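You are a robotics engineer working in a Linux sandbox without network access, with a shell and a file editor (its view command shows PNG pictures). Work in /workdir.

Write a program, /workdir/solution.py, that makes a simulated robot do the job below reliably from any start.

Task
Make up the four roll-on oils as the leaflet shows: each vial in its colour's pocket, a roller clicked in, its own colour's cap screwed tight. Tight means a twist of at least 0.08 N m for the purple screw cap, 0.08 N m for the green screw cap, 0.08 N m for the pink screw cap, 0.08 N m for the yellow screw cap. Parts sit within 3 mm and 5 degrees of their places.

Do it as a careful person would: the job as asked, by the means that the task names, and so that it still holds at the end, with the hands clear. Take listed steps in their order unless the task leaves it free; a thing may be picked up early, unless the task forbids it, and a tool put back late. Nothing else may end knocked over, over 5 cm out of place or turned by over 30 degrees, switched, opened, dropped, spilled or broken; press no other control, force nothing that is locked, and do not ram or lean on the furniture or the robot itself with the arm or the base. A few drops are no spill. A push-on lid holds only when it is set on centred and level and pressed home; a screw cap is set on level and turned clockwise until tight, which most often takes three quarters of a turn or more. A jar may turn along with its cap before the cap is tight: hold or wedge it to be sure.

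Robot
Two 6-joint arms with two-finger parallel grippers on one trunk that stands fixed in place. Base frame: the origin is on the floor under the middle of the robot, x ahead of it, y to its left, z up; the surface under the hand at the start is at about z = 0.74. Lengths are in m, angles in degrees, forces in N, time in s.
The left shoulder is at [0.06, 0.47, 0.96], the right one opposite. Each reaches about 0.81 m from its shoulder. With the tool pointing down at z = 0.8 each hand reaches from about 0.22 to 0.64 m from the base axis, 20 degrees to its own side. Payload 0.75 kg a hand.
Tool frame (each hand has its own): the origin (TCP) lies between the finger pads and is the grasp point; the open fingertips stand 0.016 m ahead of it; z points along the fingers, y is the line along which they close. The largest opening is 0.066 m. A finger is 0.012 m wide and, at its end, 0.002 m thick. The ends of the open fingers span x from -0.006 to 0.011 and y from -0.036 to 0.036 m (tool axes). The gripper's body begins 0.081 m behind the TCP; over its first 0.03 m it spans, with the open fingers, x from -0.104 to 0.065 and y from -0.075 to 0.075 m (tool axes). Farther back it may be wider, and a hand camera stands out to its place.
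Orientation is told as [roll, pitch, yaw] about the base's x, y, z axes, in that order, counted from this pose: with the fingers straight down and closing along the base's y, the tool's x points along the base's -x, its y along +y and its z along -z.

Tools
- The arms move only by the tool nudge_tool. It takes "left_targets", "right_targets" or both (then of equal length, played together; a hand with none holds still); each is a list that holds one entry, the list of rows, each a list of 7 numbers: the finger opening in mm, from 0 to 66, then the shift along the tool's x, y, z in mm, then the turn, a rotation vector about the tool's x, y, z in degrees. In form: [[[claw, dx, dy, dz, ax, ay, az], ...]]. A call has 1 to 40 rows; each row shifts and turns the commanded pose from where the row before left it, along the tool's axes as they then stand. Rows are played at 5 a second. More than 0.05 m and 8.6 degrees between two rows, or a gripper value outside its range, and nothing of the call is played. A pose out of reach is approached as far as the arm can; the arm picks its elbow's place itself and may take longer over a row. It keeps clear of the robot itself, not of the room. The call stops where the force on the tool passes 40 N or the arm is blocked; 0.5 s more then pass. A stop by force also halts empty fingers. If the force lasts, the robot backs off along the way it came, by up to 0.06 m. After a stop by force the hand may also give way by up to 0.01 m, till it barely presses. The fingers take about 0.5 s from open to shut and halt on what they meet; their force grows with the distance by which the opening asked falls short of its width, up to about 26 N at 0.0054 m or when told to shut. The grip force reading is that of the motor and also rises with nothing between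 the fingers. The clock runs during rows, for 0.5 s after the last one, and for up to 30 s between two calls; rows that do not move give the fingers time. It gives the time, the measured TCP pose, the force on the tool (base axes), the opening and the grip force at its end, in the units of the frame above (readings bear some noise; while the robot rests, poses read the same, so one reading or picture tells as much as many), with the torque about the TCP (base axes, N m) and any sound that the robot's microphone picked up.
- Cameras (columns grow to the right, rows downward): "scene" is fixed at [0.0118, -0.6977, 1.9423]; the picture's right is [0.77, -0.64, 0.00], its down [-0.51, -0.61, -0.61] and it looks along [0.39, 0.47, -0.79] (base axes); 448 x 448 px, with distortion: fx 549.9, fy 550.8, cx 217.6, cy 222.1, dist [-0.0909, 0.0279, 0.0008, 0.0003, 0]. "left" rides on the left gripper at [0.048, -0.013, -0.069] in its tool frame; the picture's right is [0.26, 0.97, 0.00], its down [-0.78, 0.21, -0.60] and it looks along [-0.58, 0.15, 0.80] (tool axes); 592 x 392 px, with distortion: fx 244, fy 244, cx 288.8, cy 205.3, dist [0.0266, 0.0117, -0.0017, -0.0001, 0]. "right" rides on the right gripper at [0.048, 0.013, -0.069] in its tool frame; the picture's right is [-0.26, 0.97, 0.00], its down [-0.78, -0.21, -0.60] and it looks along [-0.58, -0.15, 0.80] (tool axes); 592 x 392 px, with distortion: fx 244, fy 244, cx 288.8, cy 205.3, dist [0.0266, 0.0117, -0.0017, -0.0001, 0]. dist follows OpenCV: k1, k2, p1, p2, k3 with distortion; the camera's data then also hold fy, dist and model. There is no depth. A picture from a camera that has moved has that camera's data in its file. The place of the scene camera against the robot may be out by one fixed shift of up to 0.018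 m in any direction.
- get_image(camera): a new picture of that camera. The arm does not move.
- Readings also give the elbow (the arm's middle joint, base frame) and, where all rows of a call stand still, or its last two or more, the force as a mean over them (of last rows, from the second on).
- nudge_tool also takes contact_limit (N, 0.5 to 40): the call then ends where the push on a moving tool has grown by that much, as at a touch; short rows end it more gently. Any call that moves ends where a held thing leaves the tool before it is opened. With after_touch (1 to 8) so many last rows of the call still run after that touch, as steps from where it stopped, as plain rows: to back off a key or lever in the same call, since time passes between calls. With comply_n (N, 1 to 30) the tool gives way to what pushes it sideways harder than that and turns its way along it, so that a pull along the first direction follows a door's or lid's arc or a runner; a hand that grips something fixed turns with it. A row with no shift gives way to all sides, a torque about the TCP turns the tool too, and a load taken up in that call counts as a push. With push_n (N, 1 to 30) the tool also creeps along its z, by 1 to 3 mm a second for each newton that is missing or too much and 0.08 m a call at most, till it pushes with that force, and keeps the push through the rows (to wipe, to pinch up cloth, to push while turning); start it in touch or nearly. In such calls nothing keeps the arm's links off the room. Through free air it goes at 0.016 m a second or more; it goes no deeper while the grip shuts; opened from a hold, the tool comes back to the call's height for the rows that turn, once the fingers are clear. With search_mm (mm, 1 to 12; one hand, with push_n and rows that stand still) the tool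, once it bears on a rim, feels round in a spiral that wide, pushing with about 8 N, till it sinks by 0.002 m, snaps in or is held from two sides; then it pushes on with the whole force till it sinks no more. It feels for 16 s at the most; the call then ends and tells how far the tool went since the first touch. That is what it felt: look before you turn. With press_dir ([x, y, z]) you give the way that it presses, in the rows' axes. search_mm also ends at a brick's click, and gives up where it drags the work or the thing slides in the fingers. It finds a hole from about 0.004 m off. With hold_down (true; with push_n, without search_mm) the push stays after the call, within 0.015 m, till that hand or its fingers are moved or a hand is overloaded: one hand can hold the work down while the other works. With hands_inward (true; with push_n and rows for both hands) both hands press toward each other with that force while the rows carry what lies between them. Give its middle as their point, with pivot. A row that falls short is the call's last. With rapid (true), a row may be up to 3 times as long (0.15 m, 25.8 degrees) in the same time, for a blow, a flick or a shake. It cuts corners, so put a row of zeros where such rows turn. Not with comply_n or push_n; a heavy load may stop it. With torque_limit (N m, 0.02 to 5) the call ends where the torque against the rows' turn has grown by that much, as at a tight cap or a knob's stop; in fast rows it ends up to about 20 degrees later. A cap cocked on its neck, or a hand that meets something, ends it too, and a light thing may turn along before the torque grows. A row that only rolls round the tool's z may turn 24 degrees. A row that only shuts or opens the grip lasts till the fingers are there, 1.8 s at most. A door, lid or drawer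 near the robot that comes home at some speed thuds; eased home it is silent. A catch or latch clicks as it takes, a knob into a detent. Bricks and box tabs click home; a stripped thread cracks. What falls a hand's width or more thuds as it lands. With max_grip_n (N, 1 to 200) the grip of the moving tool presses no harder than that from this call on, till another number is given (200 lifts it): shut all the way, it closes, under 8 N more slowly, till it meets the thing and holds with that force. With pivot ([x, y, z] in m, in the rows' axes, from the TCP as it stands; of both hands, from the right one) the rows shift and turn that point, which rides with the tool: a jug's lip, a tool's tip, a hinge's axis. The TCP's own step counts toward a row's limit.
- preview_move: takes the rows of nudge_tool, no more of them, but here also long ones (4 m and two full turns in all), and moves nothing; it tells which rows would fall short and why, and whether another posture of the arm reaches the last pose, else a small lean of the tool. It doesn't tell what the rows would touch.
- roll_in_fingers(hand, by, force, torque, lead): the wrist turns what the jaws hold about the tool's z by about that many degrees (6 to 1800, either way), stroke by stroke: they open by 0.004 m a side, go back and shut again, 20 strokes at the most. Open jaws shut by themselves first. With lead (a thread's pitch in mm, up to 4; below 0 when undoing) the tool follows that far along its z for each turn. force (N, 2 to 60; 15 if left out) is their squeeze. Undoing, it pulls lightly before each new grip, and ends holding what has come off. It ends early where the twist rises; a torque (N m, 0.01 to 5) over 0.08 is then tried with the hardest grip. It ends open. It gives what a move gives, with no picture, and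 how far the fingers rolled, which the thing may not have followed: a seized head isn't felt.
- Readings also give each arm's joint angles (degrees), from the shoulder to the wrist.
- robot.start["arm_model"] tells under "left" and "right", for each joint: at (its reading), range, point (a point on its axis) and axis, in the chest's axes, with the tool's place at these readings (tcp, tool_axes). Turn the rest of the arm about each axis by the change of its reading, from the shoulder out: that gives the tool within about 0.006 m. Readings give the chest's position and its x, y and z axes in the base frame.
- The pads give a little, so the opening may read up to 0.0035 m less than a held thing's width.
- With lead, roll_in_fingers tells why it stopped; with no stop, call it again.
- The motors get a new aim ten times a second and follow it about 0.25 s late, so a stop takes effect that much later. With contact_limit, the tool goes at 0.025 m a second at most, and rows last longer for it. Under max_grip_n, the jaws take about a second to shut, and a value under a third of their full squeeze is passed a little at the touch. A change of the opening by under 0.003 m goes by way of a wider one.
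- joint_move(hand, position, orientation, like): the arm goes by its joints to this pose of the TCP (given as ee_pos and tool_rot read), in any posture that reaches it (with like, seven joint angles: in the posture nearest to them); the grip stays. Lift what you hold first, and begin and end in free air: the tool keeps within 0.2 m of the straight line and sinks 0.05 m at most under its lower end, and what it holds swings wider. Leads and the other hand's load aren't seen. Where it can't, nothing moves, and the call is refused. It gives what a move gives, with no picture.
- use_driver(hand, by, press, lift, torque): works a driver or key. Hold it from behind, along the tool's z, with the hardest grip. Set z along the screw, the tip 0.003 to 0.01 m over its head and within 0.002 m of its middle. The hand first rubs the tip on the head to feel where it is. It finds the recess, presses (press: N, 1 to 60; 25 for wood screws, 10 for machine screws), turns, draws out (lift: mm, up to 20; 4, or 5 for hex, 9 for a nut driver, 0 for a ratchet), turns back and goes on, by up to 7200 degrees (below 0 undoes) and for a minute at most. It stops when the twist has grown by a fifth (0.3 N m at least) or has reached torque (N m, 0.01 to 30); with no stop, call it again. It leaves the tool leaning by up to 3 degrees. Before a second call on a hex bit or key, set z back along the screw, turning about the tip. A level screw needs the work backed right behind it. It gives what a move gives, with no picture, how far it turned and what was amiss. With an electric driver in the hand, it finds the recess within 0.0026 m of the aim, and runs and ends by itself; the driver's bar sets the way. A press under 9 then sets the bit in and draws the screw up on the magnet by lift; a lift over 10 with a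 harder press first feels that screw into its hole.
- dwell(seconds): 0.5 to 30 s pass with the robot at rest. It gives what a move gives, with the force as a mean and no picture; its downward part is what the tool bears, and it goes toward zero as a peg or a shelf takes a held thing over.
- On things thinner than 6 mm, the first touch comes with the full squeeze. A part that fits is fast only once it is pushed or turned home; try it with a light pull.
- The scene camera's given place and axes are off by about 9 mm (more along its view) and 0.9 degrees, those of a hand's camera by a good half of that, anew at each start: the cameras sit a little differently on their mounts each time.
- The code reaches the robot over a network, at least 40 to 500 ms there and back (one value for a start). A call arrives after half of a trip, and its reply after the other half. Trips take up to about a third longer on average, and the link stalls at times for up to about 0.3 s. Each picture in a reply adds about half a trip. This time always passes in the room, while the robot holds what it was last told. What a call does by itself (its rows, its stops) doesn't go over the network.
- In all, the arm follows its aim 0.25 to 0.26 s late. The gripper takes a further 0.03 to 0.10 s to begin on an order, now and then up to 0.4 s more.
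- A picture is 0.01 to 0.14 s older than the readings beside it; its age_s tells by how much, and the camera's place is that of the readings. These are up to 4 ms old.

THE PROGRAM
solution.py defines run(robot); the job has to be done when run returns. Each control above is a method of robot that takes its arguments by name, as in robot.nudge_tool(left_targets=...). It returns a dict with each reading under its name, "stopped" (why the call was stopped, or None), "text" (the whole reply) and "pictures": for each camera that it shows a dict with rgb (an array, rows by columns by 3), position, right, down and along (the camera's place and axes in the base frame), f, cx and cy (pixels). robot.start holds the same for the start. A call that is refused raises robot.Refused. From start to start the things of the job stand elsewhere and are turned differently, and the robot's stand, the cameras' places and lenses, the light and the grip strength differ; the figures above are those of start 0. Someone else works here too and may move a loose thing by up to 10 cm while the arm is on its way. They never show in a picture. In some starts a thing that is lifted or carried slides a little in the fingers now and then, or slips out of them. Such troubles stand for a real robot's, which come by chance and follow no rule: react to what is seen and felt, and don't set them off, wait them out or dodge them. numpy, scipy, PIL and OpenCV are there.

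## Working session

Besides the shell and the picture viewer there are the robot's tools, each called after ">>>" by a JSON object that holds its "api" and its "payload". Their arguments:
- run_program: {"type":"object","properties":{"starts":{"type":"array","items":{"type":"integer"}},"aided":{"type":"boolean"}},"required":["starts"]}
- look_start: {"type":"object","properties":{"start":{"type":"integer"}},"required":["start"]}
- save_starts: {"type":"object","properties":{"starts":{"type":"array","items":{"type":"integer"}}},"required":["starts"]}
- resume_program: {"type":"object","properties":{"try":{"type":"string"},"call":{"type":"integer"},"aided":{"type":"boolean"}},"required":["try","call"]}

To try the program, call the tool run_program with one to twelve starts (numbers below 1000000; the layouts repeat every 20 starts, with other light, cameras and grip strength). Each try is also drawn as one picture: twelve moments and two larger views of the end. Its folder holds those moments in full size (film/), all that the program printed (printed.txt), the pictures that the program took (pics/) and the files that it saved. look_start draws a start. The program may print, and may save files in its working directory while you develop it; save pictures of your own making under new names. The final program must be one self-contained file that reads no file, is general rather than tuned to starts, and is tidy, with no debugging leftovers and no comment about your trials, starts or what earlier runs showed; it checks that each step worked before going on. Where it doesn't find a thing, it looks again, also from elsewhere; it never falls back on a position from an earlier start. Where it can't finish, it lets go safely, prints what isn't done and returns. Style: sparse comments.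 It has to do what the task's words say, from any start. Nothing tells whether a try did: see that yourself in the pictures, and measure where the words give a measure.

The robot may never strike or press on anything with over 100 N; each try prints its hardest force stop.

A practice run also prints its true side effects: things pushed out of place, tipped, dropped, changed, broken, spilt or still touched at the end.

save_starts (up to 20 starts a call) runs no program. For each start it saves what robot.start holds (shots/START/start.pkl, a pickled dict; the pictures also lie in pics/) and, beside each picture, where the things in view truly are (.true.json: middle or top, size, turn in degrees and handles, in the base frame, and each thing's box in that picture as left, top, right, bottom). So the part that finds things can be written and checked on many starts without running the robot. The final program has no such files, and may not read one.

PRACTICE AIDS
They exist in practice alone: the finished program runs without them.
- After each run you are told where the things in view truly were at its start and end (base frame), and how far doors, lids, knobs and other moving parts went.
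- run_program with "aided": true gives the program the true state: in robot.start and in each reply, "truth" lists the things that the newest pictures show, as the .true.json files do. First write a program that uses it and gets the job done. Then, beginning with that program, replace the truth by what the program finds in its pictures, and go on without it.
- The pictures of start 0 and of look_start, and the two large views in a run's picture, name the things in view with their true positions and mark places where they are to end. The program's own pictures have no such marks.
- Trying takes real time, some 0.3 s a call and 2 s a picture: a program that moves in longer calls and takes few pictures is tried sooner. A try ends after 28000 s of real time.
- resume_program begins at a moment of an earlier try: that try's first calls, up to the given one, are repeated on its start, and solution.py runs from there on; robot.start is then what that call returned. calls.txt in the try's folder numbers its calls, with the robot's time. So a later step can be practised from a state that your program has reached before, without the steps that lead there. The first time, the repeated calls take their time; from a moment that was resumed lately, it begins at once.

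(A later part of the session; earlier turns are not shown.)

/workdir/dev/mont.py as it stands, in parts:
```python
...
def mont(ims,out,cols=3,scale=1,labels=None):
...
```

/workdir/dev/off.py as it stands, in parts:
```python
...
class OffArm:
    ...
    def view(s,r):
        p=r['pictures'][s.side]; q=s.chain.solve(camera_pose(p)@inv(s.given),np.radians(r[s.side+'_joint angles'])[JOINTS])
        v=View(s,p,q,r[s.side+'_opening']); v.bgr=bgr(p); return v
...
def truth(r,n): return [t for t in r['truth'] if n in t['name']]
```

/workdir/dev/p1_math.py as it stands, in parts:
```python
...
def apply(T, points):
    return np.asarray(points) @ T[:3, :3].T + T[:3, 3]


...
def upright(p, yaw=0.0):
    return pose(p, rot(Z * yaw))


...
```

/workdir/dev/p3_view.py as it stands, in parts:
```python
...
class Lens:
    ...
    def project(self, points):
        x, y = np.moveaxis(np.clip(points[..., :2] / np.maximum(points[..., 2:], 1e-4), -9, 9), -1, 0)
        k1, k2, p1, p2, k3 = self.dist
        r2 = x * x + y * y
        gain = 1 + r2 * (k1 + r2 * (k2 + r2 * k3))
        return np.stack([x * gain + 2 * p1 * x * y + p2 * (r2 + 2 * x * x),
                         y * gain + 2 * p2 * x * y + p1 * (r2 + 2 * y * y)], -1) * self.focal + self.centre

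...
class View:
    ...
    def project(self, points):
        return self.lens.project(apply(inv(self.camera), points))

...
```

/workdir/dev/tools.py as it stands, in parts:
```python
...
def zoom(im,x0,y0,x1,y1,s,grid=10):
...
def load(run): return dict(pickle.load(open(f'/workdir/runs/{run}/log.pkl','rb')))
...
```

View /workdir/my/a.png

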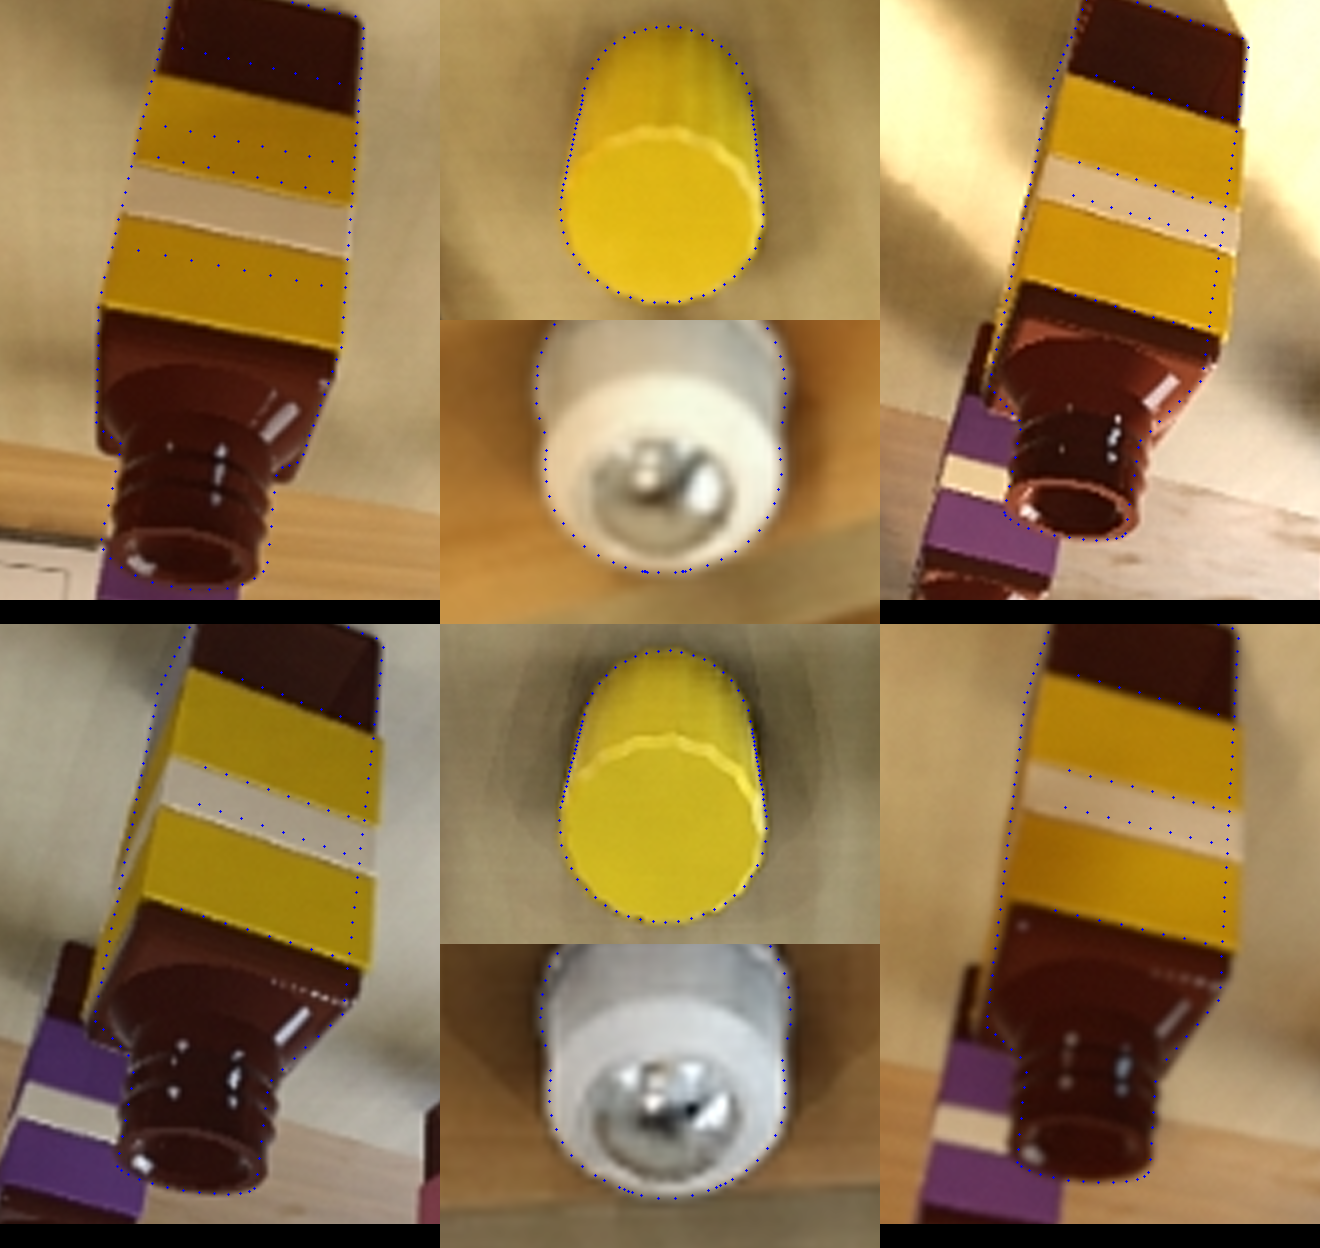

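```bash
cd /workdir; ls; ls dev runs my | head -120; cat dev/p1_math.py dev/p2_shapes.py
```

```text
dev
my
pics
runs
shots
solution.py
start0
dev:
a1.py
a2.py
a3.py
a4.py
a5.py
a6.py
a7.py
a8.py
a9.py
base.py
e1.py
e2.py
e3.py
e4.py
e5.py
fit0.py
kin.py
mont.py
off.py
p1_math.py
p2_shapes.py
p3_view.py
p4_arm.py
tools.py

my:
D.pkl
M.pkl
T.pkl
a.png
b.png
mount8.pkl
sc0.png
sc12.png

runs:
002_start5
003_start5
004_start5
005_start8
006_start5
006_start8
007_start0
007_start10
007_start13
007_start15
007_start17
007_start3
007_start9
"""Makes up four roll-on oils: vials into their pockets, rollers clicked in, caps screwed tight."""
import cv2
import numpy as np
from scipy.spatial.transform import Rotation

MM = 1e-3
DEG = np.pi / 180
X, Y, Z = np.eye(3)
DOWN = np.diag([-1.0, 1.0, -1.0])
COLOURS = ("purple", "green", "pink", "yellow")


class Trouble(Exception):
    pass


# ---------------------------------------------------------------- poses

def skew(w):
    return np.array([[0, -w[2], w[1]], [w[2], 0, -w[0]], [-w[1], w[0], 0]])


def rot(w):
    angle = np.linalg.norm(w)
    if angle < 1e-12:
        return np.eye(3)
    k = skew(w) / angle
    return np.eye(3) + np.sin(angle) * k + (1 - np.cos(angle)) * k @ k


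def rotvec(R):
    return Rotation.from_matrix(R).as_rotvec()


def unit(v):
    return v / np.maximum(np.linalg.norm(v, axis=-1, keepdims=True), 1e-12)


def pose(p=(0, 0, 0), R=np.eye(3)):
    T = np.eye(4)
    T[:3, :3], T[:3, 3] = R, p
    return T


def inv(T):
    return pose(-T[:3, :3].T @ T[:3, 3], T[:3, :3].T)


def apply(T, points):
    return np.asarray(points) @ T[:3, :3].T + T[:3, 3]


def shifted(T, d):
    return pose(T[:3, 3] + d, T[:3, :3])


def stepped(T, step):
    return pose(T[:3, 3] + step[:3], rot(step[3:]) @ T[:3, :3])


def gap(A, B):
    """The step that takes pose A to pose B."""
    return np.r_[B[:3, 3] - A[:3, 3], rotvec(B[:3, :3] @ A[:3, :3].T)]


def heading(v):
    return np.arctan2(v[1], v[0])


def wrap(angle, period=2 * np.pi):
    return (angle + period / 2) % period - period / 2


def upright(p, yaw=0.0):
    return pose(p, rot(Z * yaw))


def lean_of(T):
    return np.arccos(np.clip(T[2, 2], -1, 1))


def hand_pose(p, yaw, tilt=0.0):
    """Fingers down, then tipped forward by tilt towards the heading yaw."""
    return pose(p, rot(Z * yaw) @ rot(-Y * tilt) @ DOWN)


# ---------------------------------------------------------------- shapes

TABLE, BOARD, BAR, BLOCK_TOP = 0.740, 0.748, 0.762, 0.768
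POCKETS = {c: np.array([54 * (i - 1.5), 8, 0]) * MM for i, c in enumerate(COLOURS)}
POCKET_DEPTH = 22 * MM
VIAL_HEIGHT, CAP_HEIGHT = 72 * MM, 30 * MM
VIAL_BAND = np.array([14.0, 27.5, 32.5, 46.0]) * MM

ANY, DARKER, BRIGHTER = np.zeros(3), -unit(np.ones(3)), unit(np.ones(3))
WHITER = unit(np.array([0.0, 0.4, 1.0]))


def edges(points, along, inward, contrast):
    """Rows of: point, direction of the edge, direction to its inner side, that side's colour step."""
    return np.hstack(np.broadcast_arrays(points, unit(along), inward, contrast))


def line(a, b, count, inward, contrast=ANY, trim=0.08):
    a, b = np.asarray(a, float), np.asarray(b, float)
    return edges(a + np.linspace(trim, 1 - trim, count)[:, None] * (b - a), b - a, inward, contrast)


def frame(centre, half_x, half_y, counts, contrast):
    rows = []
    for side in (-1, 1):
        for across, along, count in ((Y * half_y, X * half_x, counts[0]), (X * half_x, Y * half_y, counts[1])):
            middle = centre + side * across
            rows.append(line(middle - along, middle + along, count, -side * unit(across), contrast))
    return np.vstack(rows)


def ring(radius, z, half=0.0):
    """A circle, or with half a square of that half width with corners of that radius (mm)."""
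    a = (np.arange(32) + 0.5) * np.pi / 16
    out = np.stack([np.cos(a), np.sin(a)], 1)
    xy = radius * out + (half - radius if half else 0) * np.sign(out)
    return np.c_[xy, np.full(len(a), z)] * MM


def solid(*rings):
    return np.vstack([ring(*r) for r in rings])


def outline(solids, eye, contrasts, spacing):
    """The outline of a union of convex solids as seen from eye."""
    look = unit(solids[0].mean(0) - eye)
    right = unit(np.cross(look, [0.31, 0.77, 0.56]))
    axes = np.stack([right, np.cross(look, right), look], 1)

    def flat(points):
        c = (points - eye) @ axes
        return 1000 * c[:, :2] / c[:, 2:]

    hulls = [s[cv2.convexHull(flat(s).astype(np.float32), returnPoints=False)[:, 0]] for s in solids]
    rows = []
    for hull, contrast in zip(hulls, contrasts):
        steps = np.roll(hull, -1, 0) - hull
        lengths = np.linalg.norm(steps, axis=1)
        ends = np.cumsum(lengths)
        at = np.arange(spacing / 2, ends[-1], spacing)
        i = np.searchsorted(ends, at)
        points = hull[i] + steps[i] * (1 - (ends[i] - at) / lengths[i])[:, None]
        keep, seen = np.ones(len(points), bool), flat(points)
        for other in hulls:
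            if other is not hull:
                corners = flat(other)
                sides = unit(np.roll(corners, -1, 0) - corners)
                d = seen[:, None] - corners
                keep &= (sides[:, 0] * d[..., 1] - sides[:, 1] * d[..., 0]).min(1) < -1
        rows.append(edges(points, steps[i], hull.mean(0) - points, contrast)[keep])
    return np.vstack(rows)


class Block:
    """Origin in the middle of the top, x towards the yellow pocket, the labels at -y."""
    solids = [np.array([[x, y, z] for x in (-112, 112) for y in (-36, 36) for z in (-28, 0)]) * MM]
    model = np.vstack(
        [frame(np.zeros(3), 112 * MM, 36 * MM, (30, 10), ANY)]
        + [frame(p - Z * 1.2 * MM, 12.5 * MM, 12.5 * MM, (7, 7), DARKER) for p in POCKETS.values()]
        + [frame(p + np.array([0, -30, 0.5]) * MM, 24.5 * MM, 9 * MM, (10, 5), ANY) for p in POCKETS.values()])

    def edges(self, eye):
        return self.model


class Vial:
    """Origin in the middle of the foot, the faces square to x and y."""
    solids = [solid((1.5, 0.3, 12), (1.5, 52, 12), (8, 59)), solid((8, 59), (8, 72))]

    def edges(self, eye):
        rows = [outline(self.solids, eye, (ANY, DARKER), 2 * MM)]
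        for out in (X, Y, -X, -Y):
            if unit(eye - out * 12 * MM - Z * 30 * MM) @ out > 0.2:
                half = np.cross(Z, out) * 11 * MM
                for z, up, contrast in zip(VIAL_BAND, (1, 1, -1, -1), (BRIGHTER, WHITER, WHITER, BRIGHTER)):
                    middle = out * 12.2 * MM + Z * z
                    rows.append(line(middle - half, middle + half, 8, Z * up, contrast))
        return np.vstack(rows)


def finger_edges(opening):
    """Straight edges of both fingers in the tool frame: the tip, the inner and the outer flank."""
    rows = []
    for side in (-1, 1):
        near, far, root, back = finger_corners(opening, side)[:4]
        rows += [line(near, far, 8, Y * side, trim=0.2), line(far, root, 24, Y * side, trim=0.04),
                 line(near, back, 18, -X, trim=0.1)]
    return np.vstack(rows)


def finger_corners(opening, side):
    corners = np.array([[8.79, 0.27, 15.3], [-1.2, -0.11, 14.23], [-20.92, 5.49, -40], [14.5, 15.3, -15],
                        [17, 6, -40]]) * MM
    return (corners + Y * opening / 2) * [1, side, 1]
```

```bash
cd /workdir; cat dev/p3_view.py dev/p4_arm.py; cat dev/off.py dev/tools.py dev/mont.py dev/base.py
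```

```text
# ---------------------------------------------------------------- pictures

class Lens:
    def __init__(self, picture):
        self.focal = np.array([picture["f"], picture.get("fy", picture["f"])])
        self.centre = np.array([picture["cx"], picture["cy"]])
        self.dist = np.array(picture.get("dist", np.zeros(5)), float)

    def project(self, points):
        x, y = np.moveaxis(np.clip(points[..., :2] / np.maximum(points[..., 2:], 1e-4), -9, 9), -1, 0)
        k1, k2, p1, p2, k3 = self.dist
        r2 = x * x + y * y
        gain = 1 + r2 * (k1 + r2 * (k2 + r2 * k3))
        return np.stack([x * gain + 2 * p1 * x * y + p2 * (r2 + 2 * x * x),
                         y * gain + 2 * p2 * x * y + p1 * (r2 + 2 * y * y)], -1) * self.focal + self.centre

    def slopes(self, points):
        at = self.project(points)
        return at, np.stack([self.project(points + d * 1e-5) - at for d in (X, Y, Z)], -1) / 1e-5


def sample(image, at):
    flat = at.reshape(-1, 2).astype(np.float32)
    padded = np.vstack([flat, np.zeros((-len(flat) % 256, 2), np.float32)]).reshape(-1, 256, 2)
    values = cv2.remap(image, padded, None, cv2.INTER_LINEAR, borderMode=cv2.BORDER_REPLICATE)
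    return values.reshape(-1, *image.shape[2:])[:len(flat)].reshape(*at.shape[:-1], *image.shape[2:])


def camera_pose(picture):
    u, _, v = np.linalg.svd(np.stack([picture["right"], picture["down"], picture["along"]], 1))
    return pose(picture["position"], u @ v)


def spread(shift, height, tilt, yaw):
    """Standard deviations of a pose (mm, degrees) as an information matrix."""
    return np.diag(np.r_[np.array([shift, shift, height]) * MM, np.array([tilt, tilt, yaw]) * DEG] ** -2.0)


class Fit:
    def __init__(self, T, hits, seen, information):
        self.pose, self.hits, self.seen, self.information = T, hits, seen, information
        self.share = hits / max(seen, 1)

    def good(self, hits, share):
        return self.hits >= hits and self.share >= share


class View:
    """A hand camera's picture. All places are in the base frame as the calibrated arm sees it."""
    EDGE_NOISE = 0.7

    def __init__(self, arm, picture, joints, opening):
        self.arm, self.joints, self.opening = arm, joints, opening
        self.lens = Lens(picture)
        self.image = cv2.GaussianBlur(picture["rgb"].astype(np.float32), (0, 0), 0.7)
        self.size = np.array(self.image.shape[1::-1])

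    @property
    def tool(self):
        return self.arm.true_pose(self.joints)

    @property
    def camera(self):
        return self.tool @ self.arm.mount

    def project(self, points):
        return self.lens.project(apply(inv(self.camera), points))

    def mask(self, covers=()):
        """Where the fingers, or the solids of these (shape, pose) pairs, hide the scene."""
        mask = np.zeros(self.image.shape[:2], np.uint8)
        to_camera = inv(self.arm.mount)
        clouds = []
        for side in (-1, 1):
            near, far, root, back, brace = finger_corners(self.opening, side)
            knuckle = np.array([[21, 0, -28], [21, 0, -50], [-20, 0, -60]]) * MM + Y * side * (self.opening / 2 + 8 * MM)
            clouds += [apply(to_camera, [near, far, far + (root - far) * 1.4, near + (back - near) * 1.6, brace]),
                       apply(to_camera, np.vstack([knuckle, knuckle + Y * side * 50 * MM]))]
        clouds += [apply(inv(self.camera) @ T, s) for shape, T in covers for s in shape.solids]
        for cloud in clouds:
            cloud = cloud[cloud[:, 2] > 5 * MM]
            if len(cloud) > 2:
                cloud[:, :2] = np.clip(cloud[:, :2], -1.6 * cloud[:, 2:], 1.6 * cloud[:, 2:])
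                cv2.fillConvexPoly(mask, cv2.convexHull(self.lens.project(cloud).round().astype(np.int32)), 1)
        return cv2.dilate(mask, np.ones((5, 5), np.uint8))

    def free(self, at, mask):
        inside = ((at > 2) & (at < self.size - 3)).all(-1)
        pixel = np.clip(at, 0, self.size - 1).round().astype(int)
        return inside & (mask[pixel[..., 1], pixel[..., 0]] == 0)

    def match(self, model, T, radius, mask):
        """Seeks each model edge across its picture. T takes the model to the camera."""
        points, R = apply(T, model[:, :3]), T[:3, :3]
        at, slopes = self.lens.slopes(points)
        along = unit(np.einsum("nij,nj->ni", slopes, model[:, 3:6] @ R.T))
        normal = along[:, ::-1] * [-1, 1]
        normal *= np.sign(np.einsum("ni,nij,nj->n", normal, slopes, model[:, 6:9] @ R.T) + 1e-12)[:, None]
        seen = self.free(at, mask) & (points[:, 2] > 15 * MM)
        steps = np.arange(-radius - 1, radius + 1.01, 0.5)
        across = at[:, None] + steps[:, None] * normal[:, None]
        profile = sum(sample(self.image, across + k * along[:, None]) for k in (-1, 0, 1)) / 3
        change, steps = profile[:, 2:] - profile[:, :-2], steps[1:-1]
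        strength = np.linalg.norm(change, axis=2)
        strength *= np.einsum("nsc,nc->ns", change, model[:, 9:]) >= 0
        peak = (strength[:, 1:-1] >= strength[:, 2:]) & (strength[:, 1:-1] > strength[:, :-2])
        peak &= self.free(across[:, 2:-2], mask)
        best = (peak * np.sqrt(strength[:, 1:-1]) * np.exp(-0.5 * (steps[1:-1] / radius) ** 2)).argmax(1) + 1
        rows = np.arange(len(best))
        a, b, c = (strength[rows, best + k] for k in (-1, 0, 1))
        offset = steps[best] + 0.5 * np.clip(0.5 * (a - c) / np.minimum(a - 2 * b + c, -1e-6), -1, 1)
        found = seen & peak[rows, best - 1] & (b > 4)
        return offset, np.einsum("ni,nij->nj", normal, slopes), found, seen

    def fit(self, shape, guess, prior, mask, radii=(6, 4, 3, 2, 2), start=None, above=-1.0):
        """Fits a shape's pose to the picture's edges. Edges under the height above are hidden."""
        camera = self.camera
        T = guess if start is None else start
        for radius in radii:
            model = shape.edges(apply(inv(T), camera[:3, 3]))
            model = model[apply(T, model[:, :3])[:, 2] > above]
            if len(model) < 6:
                return Fit(guess, 0, 0, np.zeros((6, 6)))
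            offset, slope, found, seen = self.match(model, inv(camera) @ T, radius, mask)
            slope = slope[found] @ camera[:3, :3].T
            J = np.hstack([slope, np.cross(model[found, :3] @ T[:3, :3].T, slope)])
            step, back, offset = np.zeros(6), gap(T, guess), offset[found]
            for width in (2.0, 1.0, 1.0, 1.0):
                weight = 1 / (1 + ((offset - J @ step) / (width * max(0.5, radius / 4))) ** 2) / self.EDGE_NOISE ** 2
                information = J.T @ (J * weight[:, None])
                step = np.linalg.solve(information + prior, J.T @ (weight * offset) + prior @ back)
            T = stepped(T, step)
        return Fit(T, int((np.abs(offset - J @ step) < 0.8).sum()), int(seen.sum()), information)


def calibrate_mount(views, nominal):
    """The camera's true pose on the hand, from where it sees the fingers at several openings."""
    prior = spread(6, 6, 0.7, 0.7)
    best = (0, nominal)
    for dx in (0, -5, 5, -10, 10):
        for dy in (0, -4, 4, -8, 8):
            mount, slack = shifted(nominal, np.array([dx, dy, 0]) * MM), np.zeros(len(views))
            for radius in (12, 8, 5, 3, 2, 2):
                rows, offsets, count = [], [], 0
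                for k, view in enumerate(views):
                    model = finger_edges(view.opening + slack[k])
                    clear = np.zeros(view.image.shape[:2], np.uint8)
                    offset, slope, found, seen = view.match(model, inv(mount), radius, clear)
                    slope = slope @ mount[:3, :3].T
                    widen = np.outer(slope[:, 1] * np.sign(model[:, 1]) / 2, np.eye(len(views))[k])
                    rows.append(np.hstack([-slope, -np.cross(model[:, :3] - mount[:3, 3], slope), widen])[found])
                    offsets.append(offset[found])
                    count += seen.sum()
                J, offset = np.vstack(rows), np.concatenate(offsets)
                held = np.diag(np.r_[np.diag(prior), np.full(len(views), (0.12 * MM) ** -2)])
                step = np.zeros(J.shape[1])
                for _ in range(4):
                    weight = 1 / (1 + ((offset - J @ step) / max(0.4, radius / 4)) ** 2) / 0.4 ** 2
                    step = np.linalg.solve(J.T @ (J * weight[:, None]) + held,
                                           J.T @ (weight * offset) + held @ np.r_[gap(mount, nominal), -slack])
                mount, slack = stepped(mount, step[:6]), slack + step[6:]
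            share = (np.abs(offset - J @ step) < 0.7).sum() / count
            if share > best[0]:
                best = (share, mount)
            if share > 0.9:
                return best
    return best


# ---------------------------------------------------------------- arms

JOINTS = [0, 1, 3, 4, 5, 6]


class Chain:
    """Kinematics of one arm in the frame of its readings."""

    def __init__(self, start, side):
        model, chest = start["arm_model"][side], np.array(start["chest position"])
        self.at = np.radians(model["at"])[JOINTS]
        self.limits = np.radians(model["range"])[JOINTS]
        self.points = np.array(model["point"])[JOINTS] + chest
        self.axes = unit(np.array(model["axis"])[JOINTS])
        u, _, v = np.linalg.svd(np.array(model["tool_axes"]).T)
        self.tool = pose(model["tcp"] + chest, u @ v)
        self.shoulder = self.points[1]

    def forward(self, joints):
        R, t, axes, points = np.eye(3), np.zeros(3), [], []
        for axis, point, angle in zip(self.axes, self.points, joints - self.at):
            axes.append(R @ axis)
            points.append(R @ point + t)
            turn = rot(axis * angle)
            R, t = R @ turn, t + R @ (point - turn @ point)
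        T = pose(t, R) @ self.tool
        return T, np.vstack([np.cross(axes, T[:3, 3] - points).T, np.transpose(axes)])

    def solve(self, T, joints):
        for _ in range(50):
            now, J = self.forward(joints)
            miss = gap(now, T)
            if np.abs(miss).max() < 2e-6:
                return joints
            step = np.linalg.solve(J.T @ J + 1e-7 * np.eye(6), J.T @ miss)
            joints = joints + step * min(1, 0.3 / np.abs(step).max())
        return None
import sys,pickle,json,glob,os
sys.path.insert(0,'/workdir/dev')
from tools import bgr,zoom,mont,load,pic
for f in sorted(glob.glob('/workdir/dev/p[1-9]_*.py')): exec(compile(open(f).read(),f,'exec'))
np.set_printoptions(precision=2, suppress=True, linewidth=200)
class OffArm:
    def __init__(s,start,side):
        s.side=side; s.chain=Chain(start,side); s.offsets=np.zeros(6)
        T=pose(start[side+'_ee_pos'],Rotation.from_euler('xyz',start[side+'_tool_rot'],degrees=True).as_matrix()@DOWN)
        s.given=inv(T)@camera_pose(start['pictures'][side]); s.mount=s.given
    def true_pose(s,q): return s.chain.forward(q+s.offsets)[0]
    def view(s,r):
        p=r['pictures'][s.side]; q=s.chain.solve(camera_pose(p)@inv(s.given),np.radians(r[s.side+'_joint angles'])[JOINTS])
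        v=View(s,p,q,r[s.side+'_opening']); v.bgr=bgr(p); return v
def draw(v,items,mask=None,s=2,box=None):
    o=v.bgr.copy()
    if mask is not None: o[(mask>0)&(cv2.erode(mask,np.ones((3,3)))==0)]=(255,255,0)
    o=cv2.resize(o,None,fx=s,fy=s,interpolation=cv2.INTER_CUBIC)
    for sh,T in items:
        for q in v.project(apply(T,sh.edges(apply(inv(T),v.camera[:3,3]))[:,:3])):
            if abs(q).max()<2000: cv2.circle(o,tuple(((q+.5)*s-.5).round().astype(int)),1,(255,0,0),-1)
    if box is not None:
        x0,y0,x1,y1=[int(b) for b in box]; o=o[max(0,y0)*s:y1*s,max(0,x0)*s:x1*s]
    return o
def show(g): return np.r_[g[:3]/MM,g[3:]/DEG].round(2)
def truth(r,n): return [t for t in r['truth'] if n in t['name']]
import numpy as np, cv2, pickle, json, sys
from scipy.spatial.transform import Rotation as Rot
sys.path.insert(0,'/workdir/dev')
from mont import mont
np.set_printoptions(precision=4, suppress=True, linewidth=200)
def camK(p): return np.array([[p['f'],0,p['cx']],[0,p.get('fy',p['f']),p['cy']],[0,0,1.]])
def camR(p):
    R=np.stack([p['right'],p['down'],p['along']],1); u,s,v=np.linalg.svd(R); return u@v
def proj(p,X,R=None,t=None):
    R=camR(p) if R is None else R; t=np.array(p['position']) if t is None else t
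    Xc=(np.asarray(X,float).reshape(-1,3)-t)@R
    return cv2.projectPoints(Xc,np.zeros(3),np.zeros(3),camK(p),np.array(p['dist'],float))[0][:,0]
def bgr(p): return np.ascontiguousarray(p['rgb'][:,:,::-1])
def zoom(im,x0,y0,x1,y1,s,grid=10):
    c=cv2.resize(im[y0:y1,x0:x1],None,fx=s,fy=s,interpolation=cv2.INTER_CUBIC)
    if grid:
        for x in range((x0//grid+1)*grid,x1,grid):
            X=int((x-x0+.5)*s); cv2.line(c,(X,0),(X,5),(255,0,0)); 
            if x%(2*grid)==0: cv2.putText(c,str(x),(X-10,16),0,0.35,(255,0,0))
        for y in range((y0//grid+1)*grid,y1,grid):
            Y=int((y-y0+.5)*s); cv2.line(c,(0,Y),(5,Y),(255,0,0)); 
            if y%(2*grid)==0: cv2.putText(c,str(y),(6,Y+4),0,0.35,(255,0,0))
    return c
def load(run): return dict(pickle.load(open(f'/workdir/runs/{run}/log.pkl','rb')))
def pic(r): return list(r['pictures'].values())[0]
import sys,cv2,numpy as np
def mont(ims,out,cols=3,scale=1,labels=None):
    ims=[i.copy() for i in ims]
    h=max(i.shape[0] for i in ims); w=max(i.shape[1] for i in ims)
    o=[]
    for k,i in enumerate(ims):
        c=np.zeros((h,w,3),np.uint8); c[:i.shape[0],:i.shape[1]]=i
        if scale!=1: c=cv2.resize(c,None,fx=scale,fy=scale,interpolation=cv2.INTER_CUBIC if scale>1 else cv2.INTER_AREA)
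        if labels: cv2.putText(c,str(labels[k]),(3,14),cv2.FONT_HERSHEY_SIMPLEX,0.5,(0,0,255),1)
        o.append(c)
    cols=min(cols,len(o))
    while len(o)%cols: o.append(o[0]*0)
    cv2.imwrite(out,np.vstack([np.hstack(o[r:r+cols]) for r in range(0,len(o),cols)]))
if __name__=='__main__':
    out,cols,scale=sys.argv[1],int(sys.argv[2]),float(sys.argv[3])
    fs=sys.argv[4:]
    mont([cv2.imread(f) for f in fs],out,cols,scale,[f.split('/')[-1][:-4] for f in fs])
import numpy as np, pickle, time
from scipy.spatial.transform import Rotation as Rot
np.set_printoptions(precision=4, suppress=True, linewidth=200)
R0 = np.diag([-1., 1., -1.])
def rpy2R(a): return Rot.from_euler('xyz', a, degrees=True).as_matrix() @ R0
def R2rpy(R): return Rot.from_matrix(R @ R0).as_euler('xyz', degrees=True)
def rz(a): return Rot.from_euler('z', a, degrees=True).as_matrix()
def ry(a): return Rot.from_euler('y', a, degrees=True).as_matrix()
def lean(yaw, tilt, flip=0):
    return rz(yaw) @ ry(-tilt) @ rz(flip) @ R0
LOG=[]
def slim(r):
    return {k:v for k,v in r.items() if k not in('pictures','text')}
class Hand:
    def __init__(s, robot, side):
        s.robot, s.side = robot, side
        s.r = robot.start
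        s.p, s.R = s.pose()
        s.grip = 66.
    def pose(s):
        return np.array(s.r[s.side+'_ee_pos']), rpy2R(s.r[s.side+'_tool_rot'])
    def rows(s, p, R, grip, step=0.03, turn=7., n=None):
        rv = Rot.from_matrix(s.R.T @ R).as_rotvec()
        if n is None:
            n = int(max(1, np.ceil(np.linalg.norm(p-s.p)/step), np.ceil(np.degrees(np.linalg.norm(rv))/turn)))
        out=[]; Rc=s.R
        for i in range(n):
            d = Rc.T @ (p-s.p)/n
            out.append([float(grip), *map(float,d*1000), *map(float,np.degrees(rv)/n)])
            Rc = Rc @ Rot.from_rotvec(rv/n).as_matrix()
        return out
    def go(s, p=None, R=None, grip=None, step=0.03, turn=7., n=None, still=0, tag='', **kw):
        p = s.p if p is None else np.array(p,float); R = s.R if R is None else R
        grip = s.grip if grip is None else grip
        rows = s.rows(p,R,grip,step,turn,n)+[[float(grip),0,0,0,0,0,0]]*still
        t=time.time()
        while rows:
            s.r = s.robot.nudge_tool(**{s.side+'_targets':[rows[:40]]}, **kw)
            rows=rows[40:]
        s.p, s.R, s.grip = p, R, grip
        s.show(tag)
        return s.r
    def show(s,tag=''):
        pm,Rm=s.pose()
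        r=s.r
        print(tag, s.side[0], 't=%.1f'%r['time'], 'cmd',s.p,'err mm',np.round((pm-s.p)*1000,1),'deg',np.round(np.degrees(Rot.from_matrix(Rm@s.R.T).as_rotvec()),1),'F',r[s.side+'_contact_force'],'T',r[s.side+'_torque'],'op',r[s.side+'_opening'],r[s.side+'_gripper_force'],'q',r[s.side+'_joint angles'],r['stopped'],list(r.get('pictures',{})))
    def snap(s,name,cam=None):
        r=s.robot.get_image(camera=cam or s.side)
        LOG.append((name,r))
        return r
def things(r):
    return r.get('truth')
def dump():
    pickle.dump(LOG,open('log.pkl','wb'))
```

```bash
cd /workdir; cat dev/a9.py; cat dev/e5.py; cat dev/a8.py
```

```text
exec(open('/workdir/dev/off.py').read())
M=pickle.load(open('my/M.pkl','rb'))
rng=np.random.default_rng(0)
def multi(v,sh,G,prior,n=25,sd=6,tl=2):
    m=v.mask()
    return max((v.fit(sh,G,prior,m,(8,6,4,3,2,2),start=stepped(G,rng.normal(size=6)*np.r_[[sd*MM]*3,[tl*DEG]*3])) for _ in range(n)),key=lambda f:f.hits)
class Cap:
    solids=[solid((11.5,0),(11.5,29.2),(10.7,30))]
    def edges(s,eye): return outline(s.solids,eye,(ANY,),1.5*MM)
class Roller:
    solids=[solid((7.5,0),(7.5,1.3)),solid((6.75,1.3),(6.75,9.5),(4.8,12.3),(2,13.6))]
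    def edges(s,eye): return outline(s.solids,eye,(WHITER,WHITER),1*MM)
ims=[]
for s in (0,9,13,17):
    L=load(f'007_start{s}')
    A=OffArm(L['start'],'left'); A.mount=M[s,'left']
    v=A.view(L['Lv2']); t=truth(L['start'],'lemon')[0]; G=upright(np.array(t['centre'])-Z*.036,t['yaw']*DEG)
    f=multi(v,Vial(),G,spread(8,8,4,4)); c=v.project(apply(f.pose,Z*.04))
    print(s,f.hits,f.seen,show(gap(G,f.pose))); ims.append(draw(v,[(Vial(),f.pose)],None,4,(c[0]-55,c[1]-75,c[0]+55,c[1]+75)))
    if s in(0,13):
        A=OffArm(L['start'],'right'); A.mount=M[s,'right']; o=[]
        for n,sh,t,z in(('Rc',Cap(),truth(L['start'],'yellow')[0],.748),('Rr',Roller(),truth(L['start'],'ball')[1],.762)):
            v=A.view(L[n]); G=upright([*t['centre'][:2],z]); f=multi(v,sh,G,spread(8,8,3,1)); c=v.project(apply(f.pose,Z*.01))
            print(s,f.hits,f.seen,show(gap(G,f.pose)))
            o.append(draw(v,[(sh,f.pose)],None,4,(c[0]-55,c[1]-35,c[0]+55,c[1]+45)) if n=='Rc' else draw(v,[(sh,f.pose)],None,8,(c[0]-27,c[1]-19,c[0]+28,c[1]+19)))
        w=min(x.shape[1] for x in o); ims.append(np.vstack([x[:,:w] for x in o]))
mont(ims,'my/a.png',3,1)
def run(robot):
    Hand.show=lambda s,tag='':None
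    tr={}
    def get(n): return [t for t in robot.start['truth'] if n in t['name']]
    LOG.append(('start',robot.start))
    L,R=Hand(robot,'left'),Hand(robot,'right')
    def snap(H,n):
        r=H.snap(n); r.update({k:v for k,v in slim(H.r).items() if k!='truth'})
    L.go(p=[.40,.28,.93],R=lean(0,0),still=3); snap(L,'Lf66')
    L.go(grip=42,still=4); snap(L,'Lf42')
    L.go(p=[.53,.25,.94],R=lean(0,15),grip=66,still=3); snap(L,'Lv')
    v=get('lemon')[0]; c=np.array(v['centre']); y=v['yaw']+90
    L.go(p=c+[0,0,.012]+lean(y,25)[:,2]*-.06,R=lean(y,25),still=3); snap(L,'Lv1')
    L.go(p=c+[0,0,.012]+lean(y,25)[:,2]*-.025,step=.01,still=3); snap(L,'Lv2')
    L.go(p=[.45,.28,.93],R=lean(0,0))
    R.go(p=[.53,-.11,.92],R=lean(15,22),still=3); snap(R,'Rb')
    R.go(p=[.53,-.39,.90],R=lean(0,5),still=3); snap(R,'Rt')
    R.go(grip=42,still=4); snap(R,'Rf42')
    c=np.array(get('yellow')[0]['centre'])
    R.go(p=c+[0,0,.045],R=lean(0,0),grip=50,still=3); snap(R,'Rc')
    c=np.array(get('ball')[1]['centre'])
    R.go(p=c+[-.005,0,.045],R=lean(0,10),grip=40,still=3); snap(R,'Rr')
    R.go(p=[.45,-.35,.93],R=lean(0,0))
    dump()
exec(open('/workdir/dev/off.py').read())
import time
M={};ims=[]
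for s in (0,3,9,10,13,15,17):
    L=load(f'007_start{s}')
    for side,ns in(('left',('Lf66','Lf42')),('right',('Rt','Rf42'))):
        A=OffArm(L['start'],side); t=time.time()
        sh,m=calibrate_mount([A.view(L[n]) for n in ns],A.given)
        ns2=('Lv','Lv1','Lv2') if side=='left' else ('Rb','Rc','Rr')
        sh2,m2=calibrate_mount([A.view(L[n]) for n in ns2],A.given)
        print(s,side,round(sh,2),show(gap(A.given,m)),round(sh2,2),show(gap(m,m2)),round(time.time()-t,1)); M[s,side]=m; A.mount=m
        if s==0:
            for n in ns: v=A.view(L[n]); ims.append(draw(v,[],v.mask(),1))
    v=A.view(L['Rb']); t=truth(L['start'],'block')[0]; G=upright(np.array(t['centre'])+Z*.014,t['yaw']*DEG)
    f=max((v.fit(Block(),G,spread(10,10,3,3),v.mask(),(10,8,6,4,3,2,2),start=shifted(G,np.array([a,b,0])*MM)) for a in(-8,0,8) for b in(-8,0,8)),key=lambda f:f.hits)
    print('   block',f.hits,f.seen,show(gap(G,f.pose)),show(np.sqrt(np.diag(np.linalg.inv(f.information)))))
pickle.dump(M,open('my/M.pkl','wb'))
L=load('005_start8'); st=pickle.load(open('shots/8/start.pkl','rb')); A=OffArm(st,'right'); 
def v8(g):
    v=View(A,pic(L['g%d'%g]),A.chain.at,g*MM); v.bgr=bgr(pic(L['g%d'%g])); return v
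A.mount=calibrate_mount([v8(66),v8(36)],A.given)[1]
for g in(24,14): v=v8(g); ims.append(draw(v,[],v.mask(),1))
mont(ims,'my/a.png',3,.9)
```

View /workdir/start0/pics/000_scene.png

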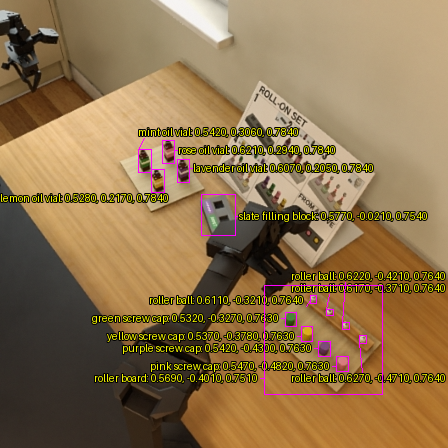

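```bash
cd /workdir; cat > dev/b1.py <<'EOF'
exec(open('/workdir/dev/off.py').read())
M=pickle.load(open('my/M.pkl','rb'))
ims=[]
for s in (0,9,13,17,3,10):
    L=load(f'007_start{s}')
    A=OffArm(L['start'],'left'); A.mount=M[s,'left']
    v=A.view(L['Lv2']); t=truth(L['start'],'lemon')[0]; G=upright(np.array(t['centre'])-Z*.036,t['yaw']*DEG)
    c=v.project(apply(G,Z*.04)).astype(int)
    ims.append(zoom(v.bgr,c[0]-60,max(0,c[1]-85),c[0]+60,c[1]+75,4))
mont(ims,'my/a.png',3,1)
EOF
python3 dev/b1.py
```

```text
(no output)
```

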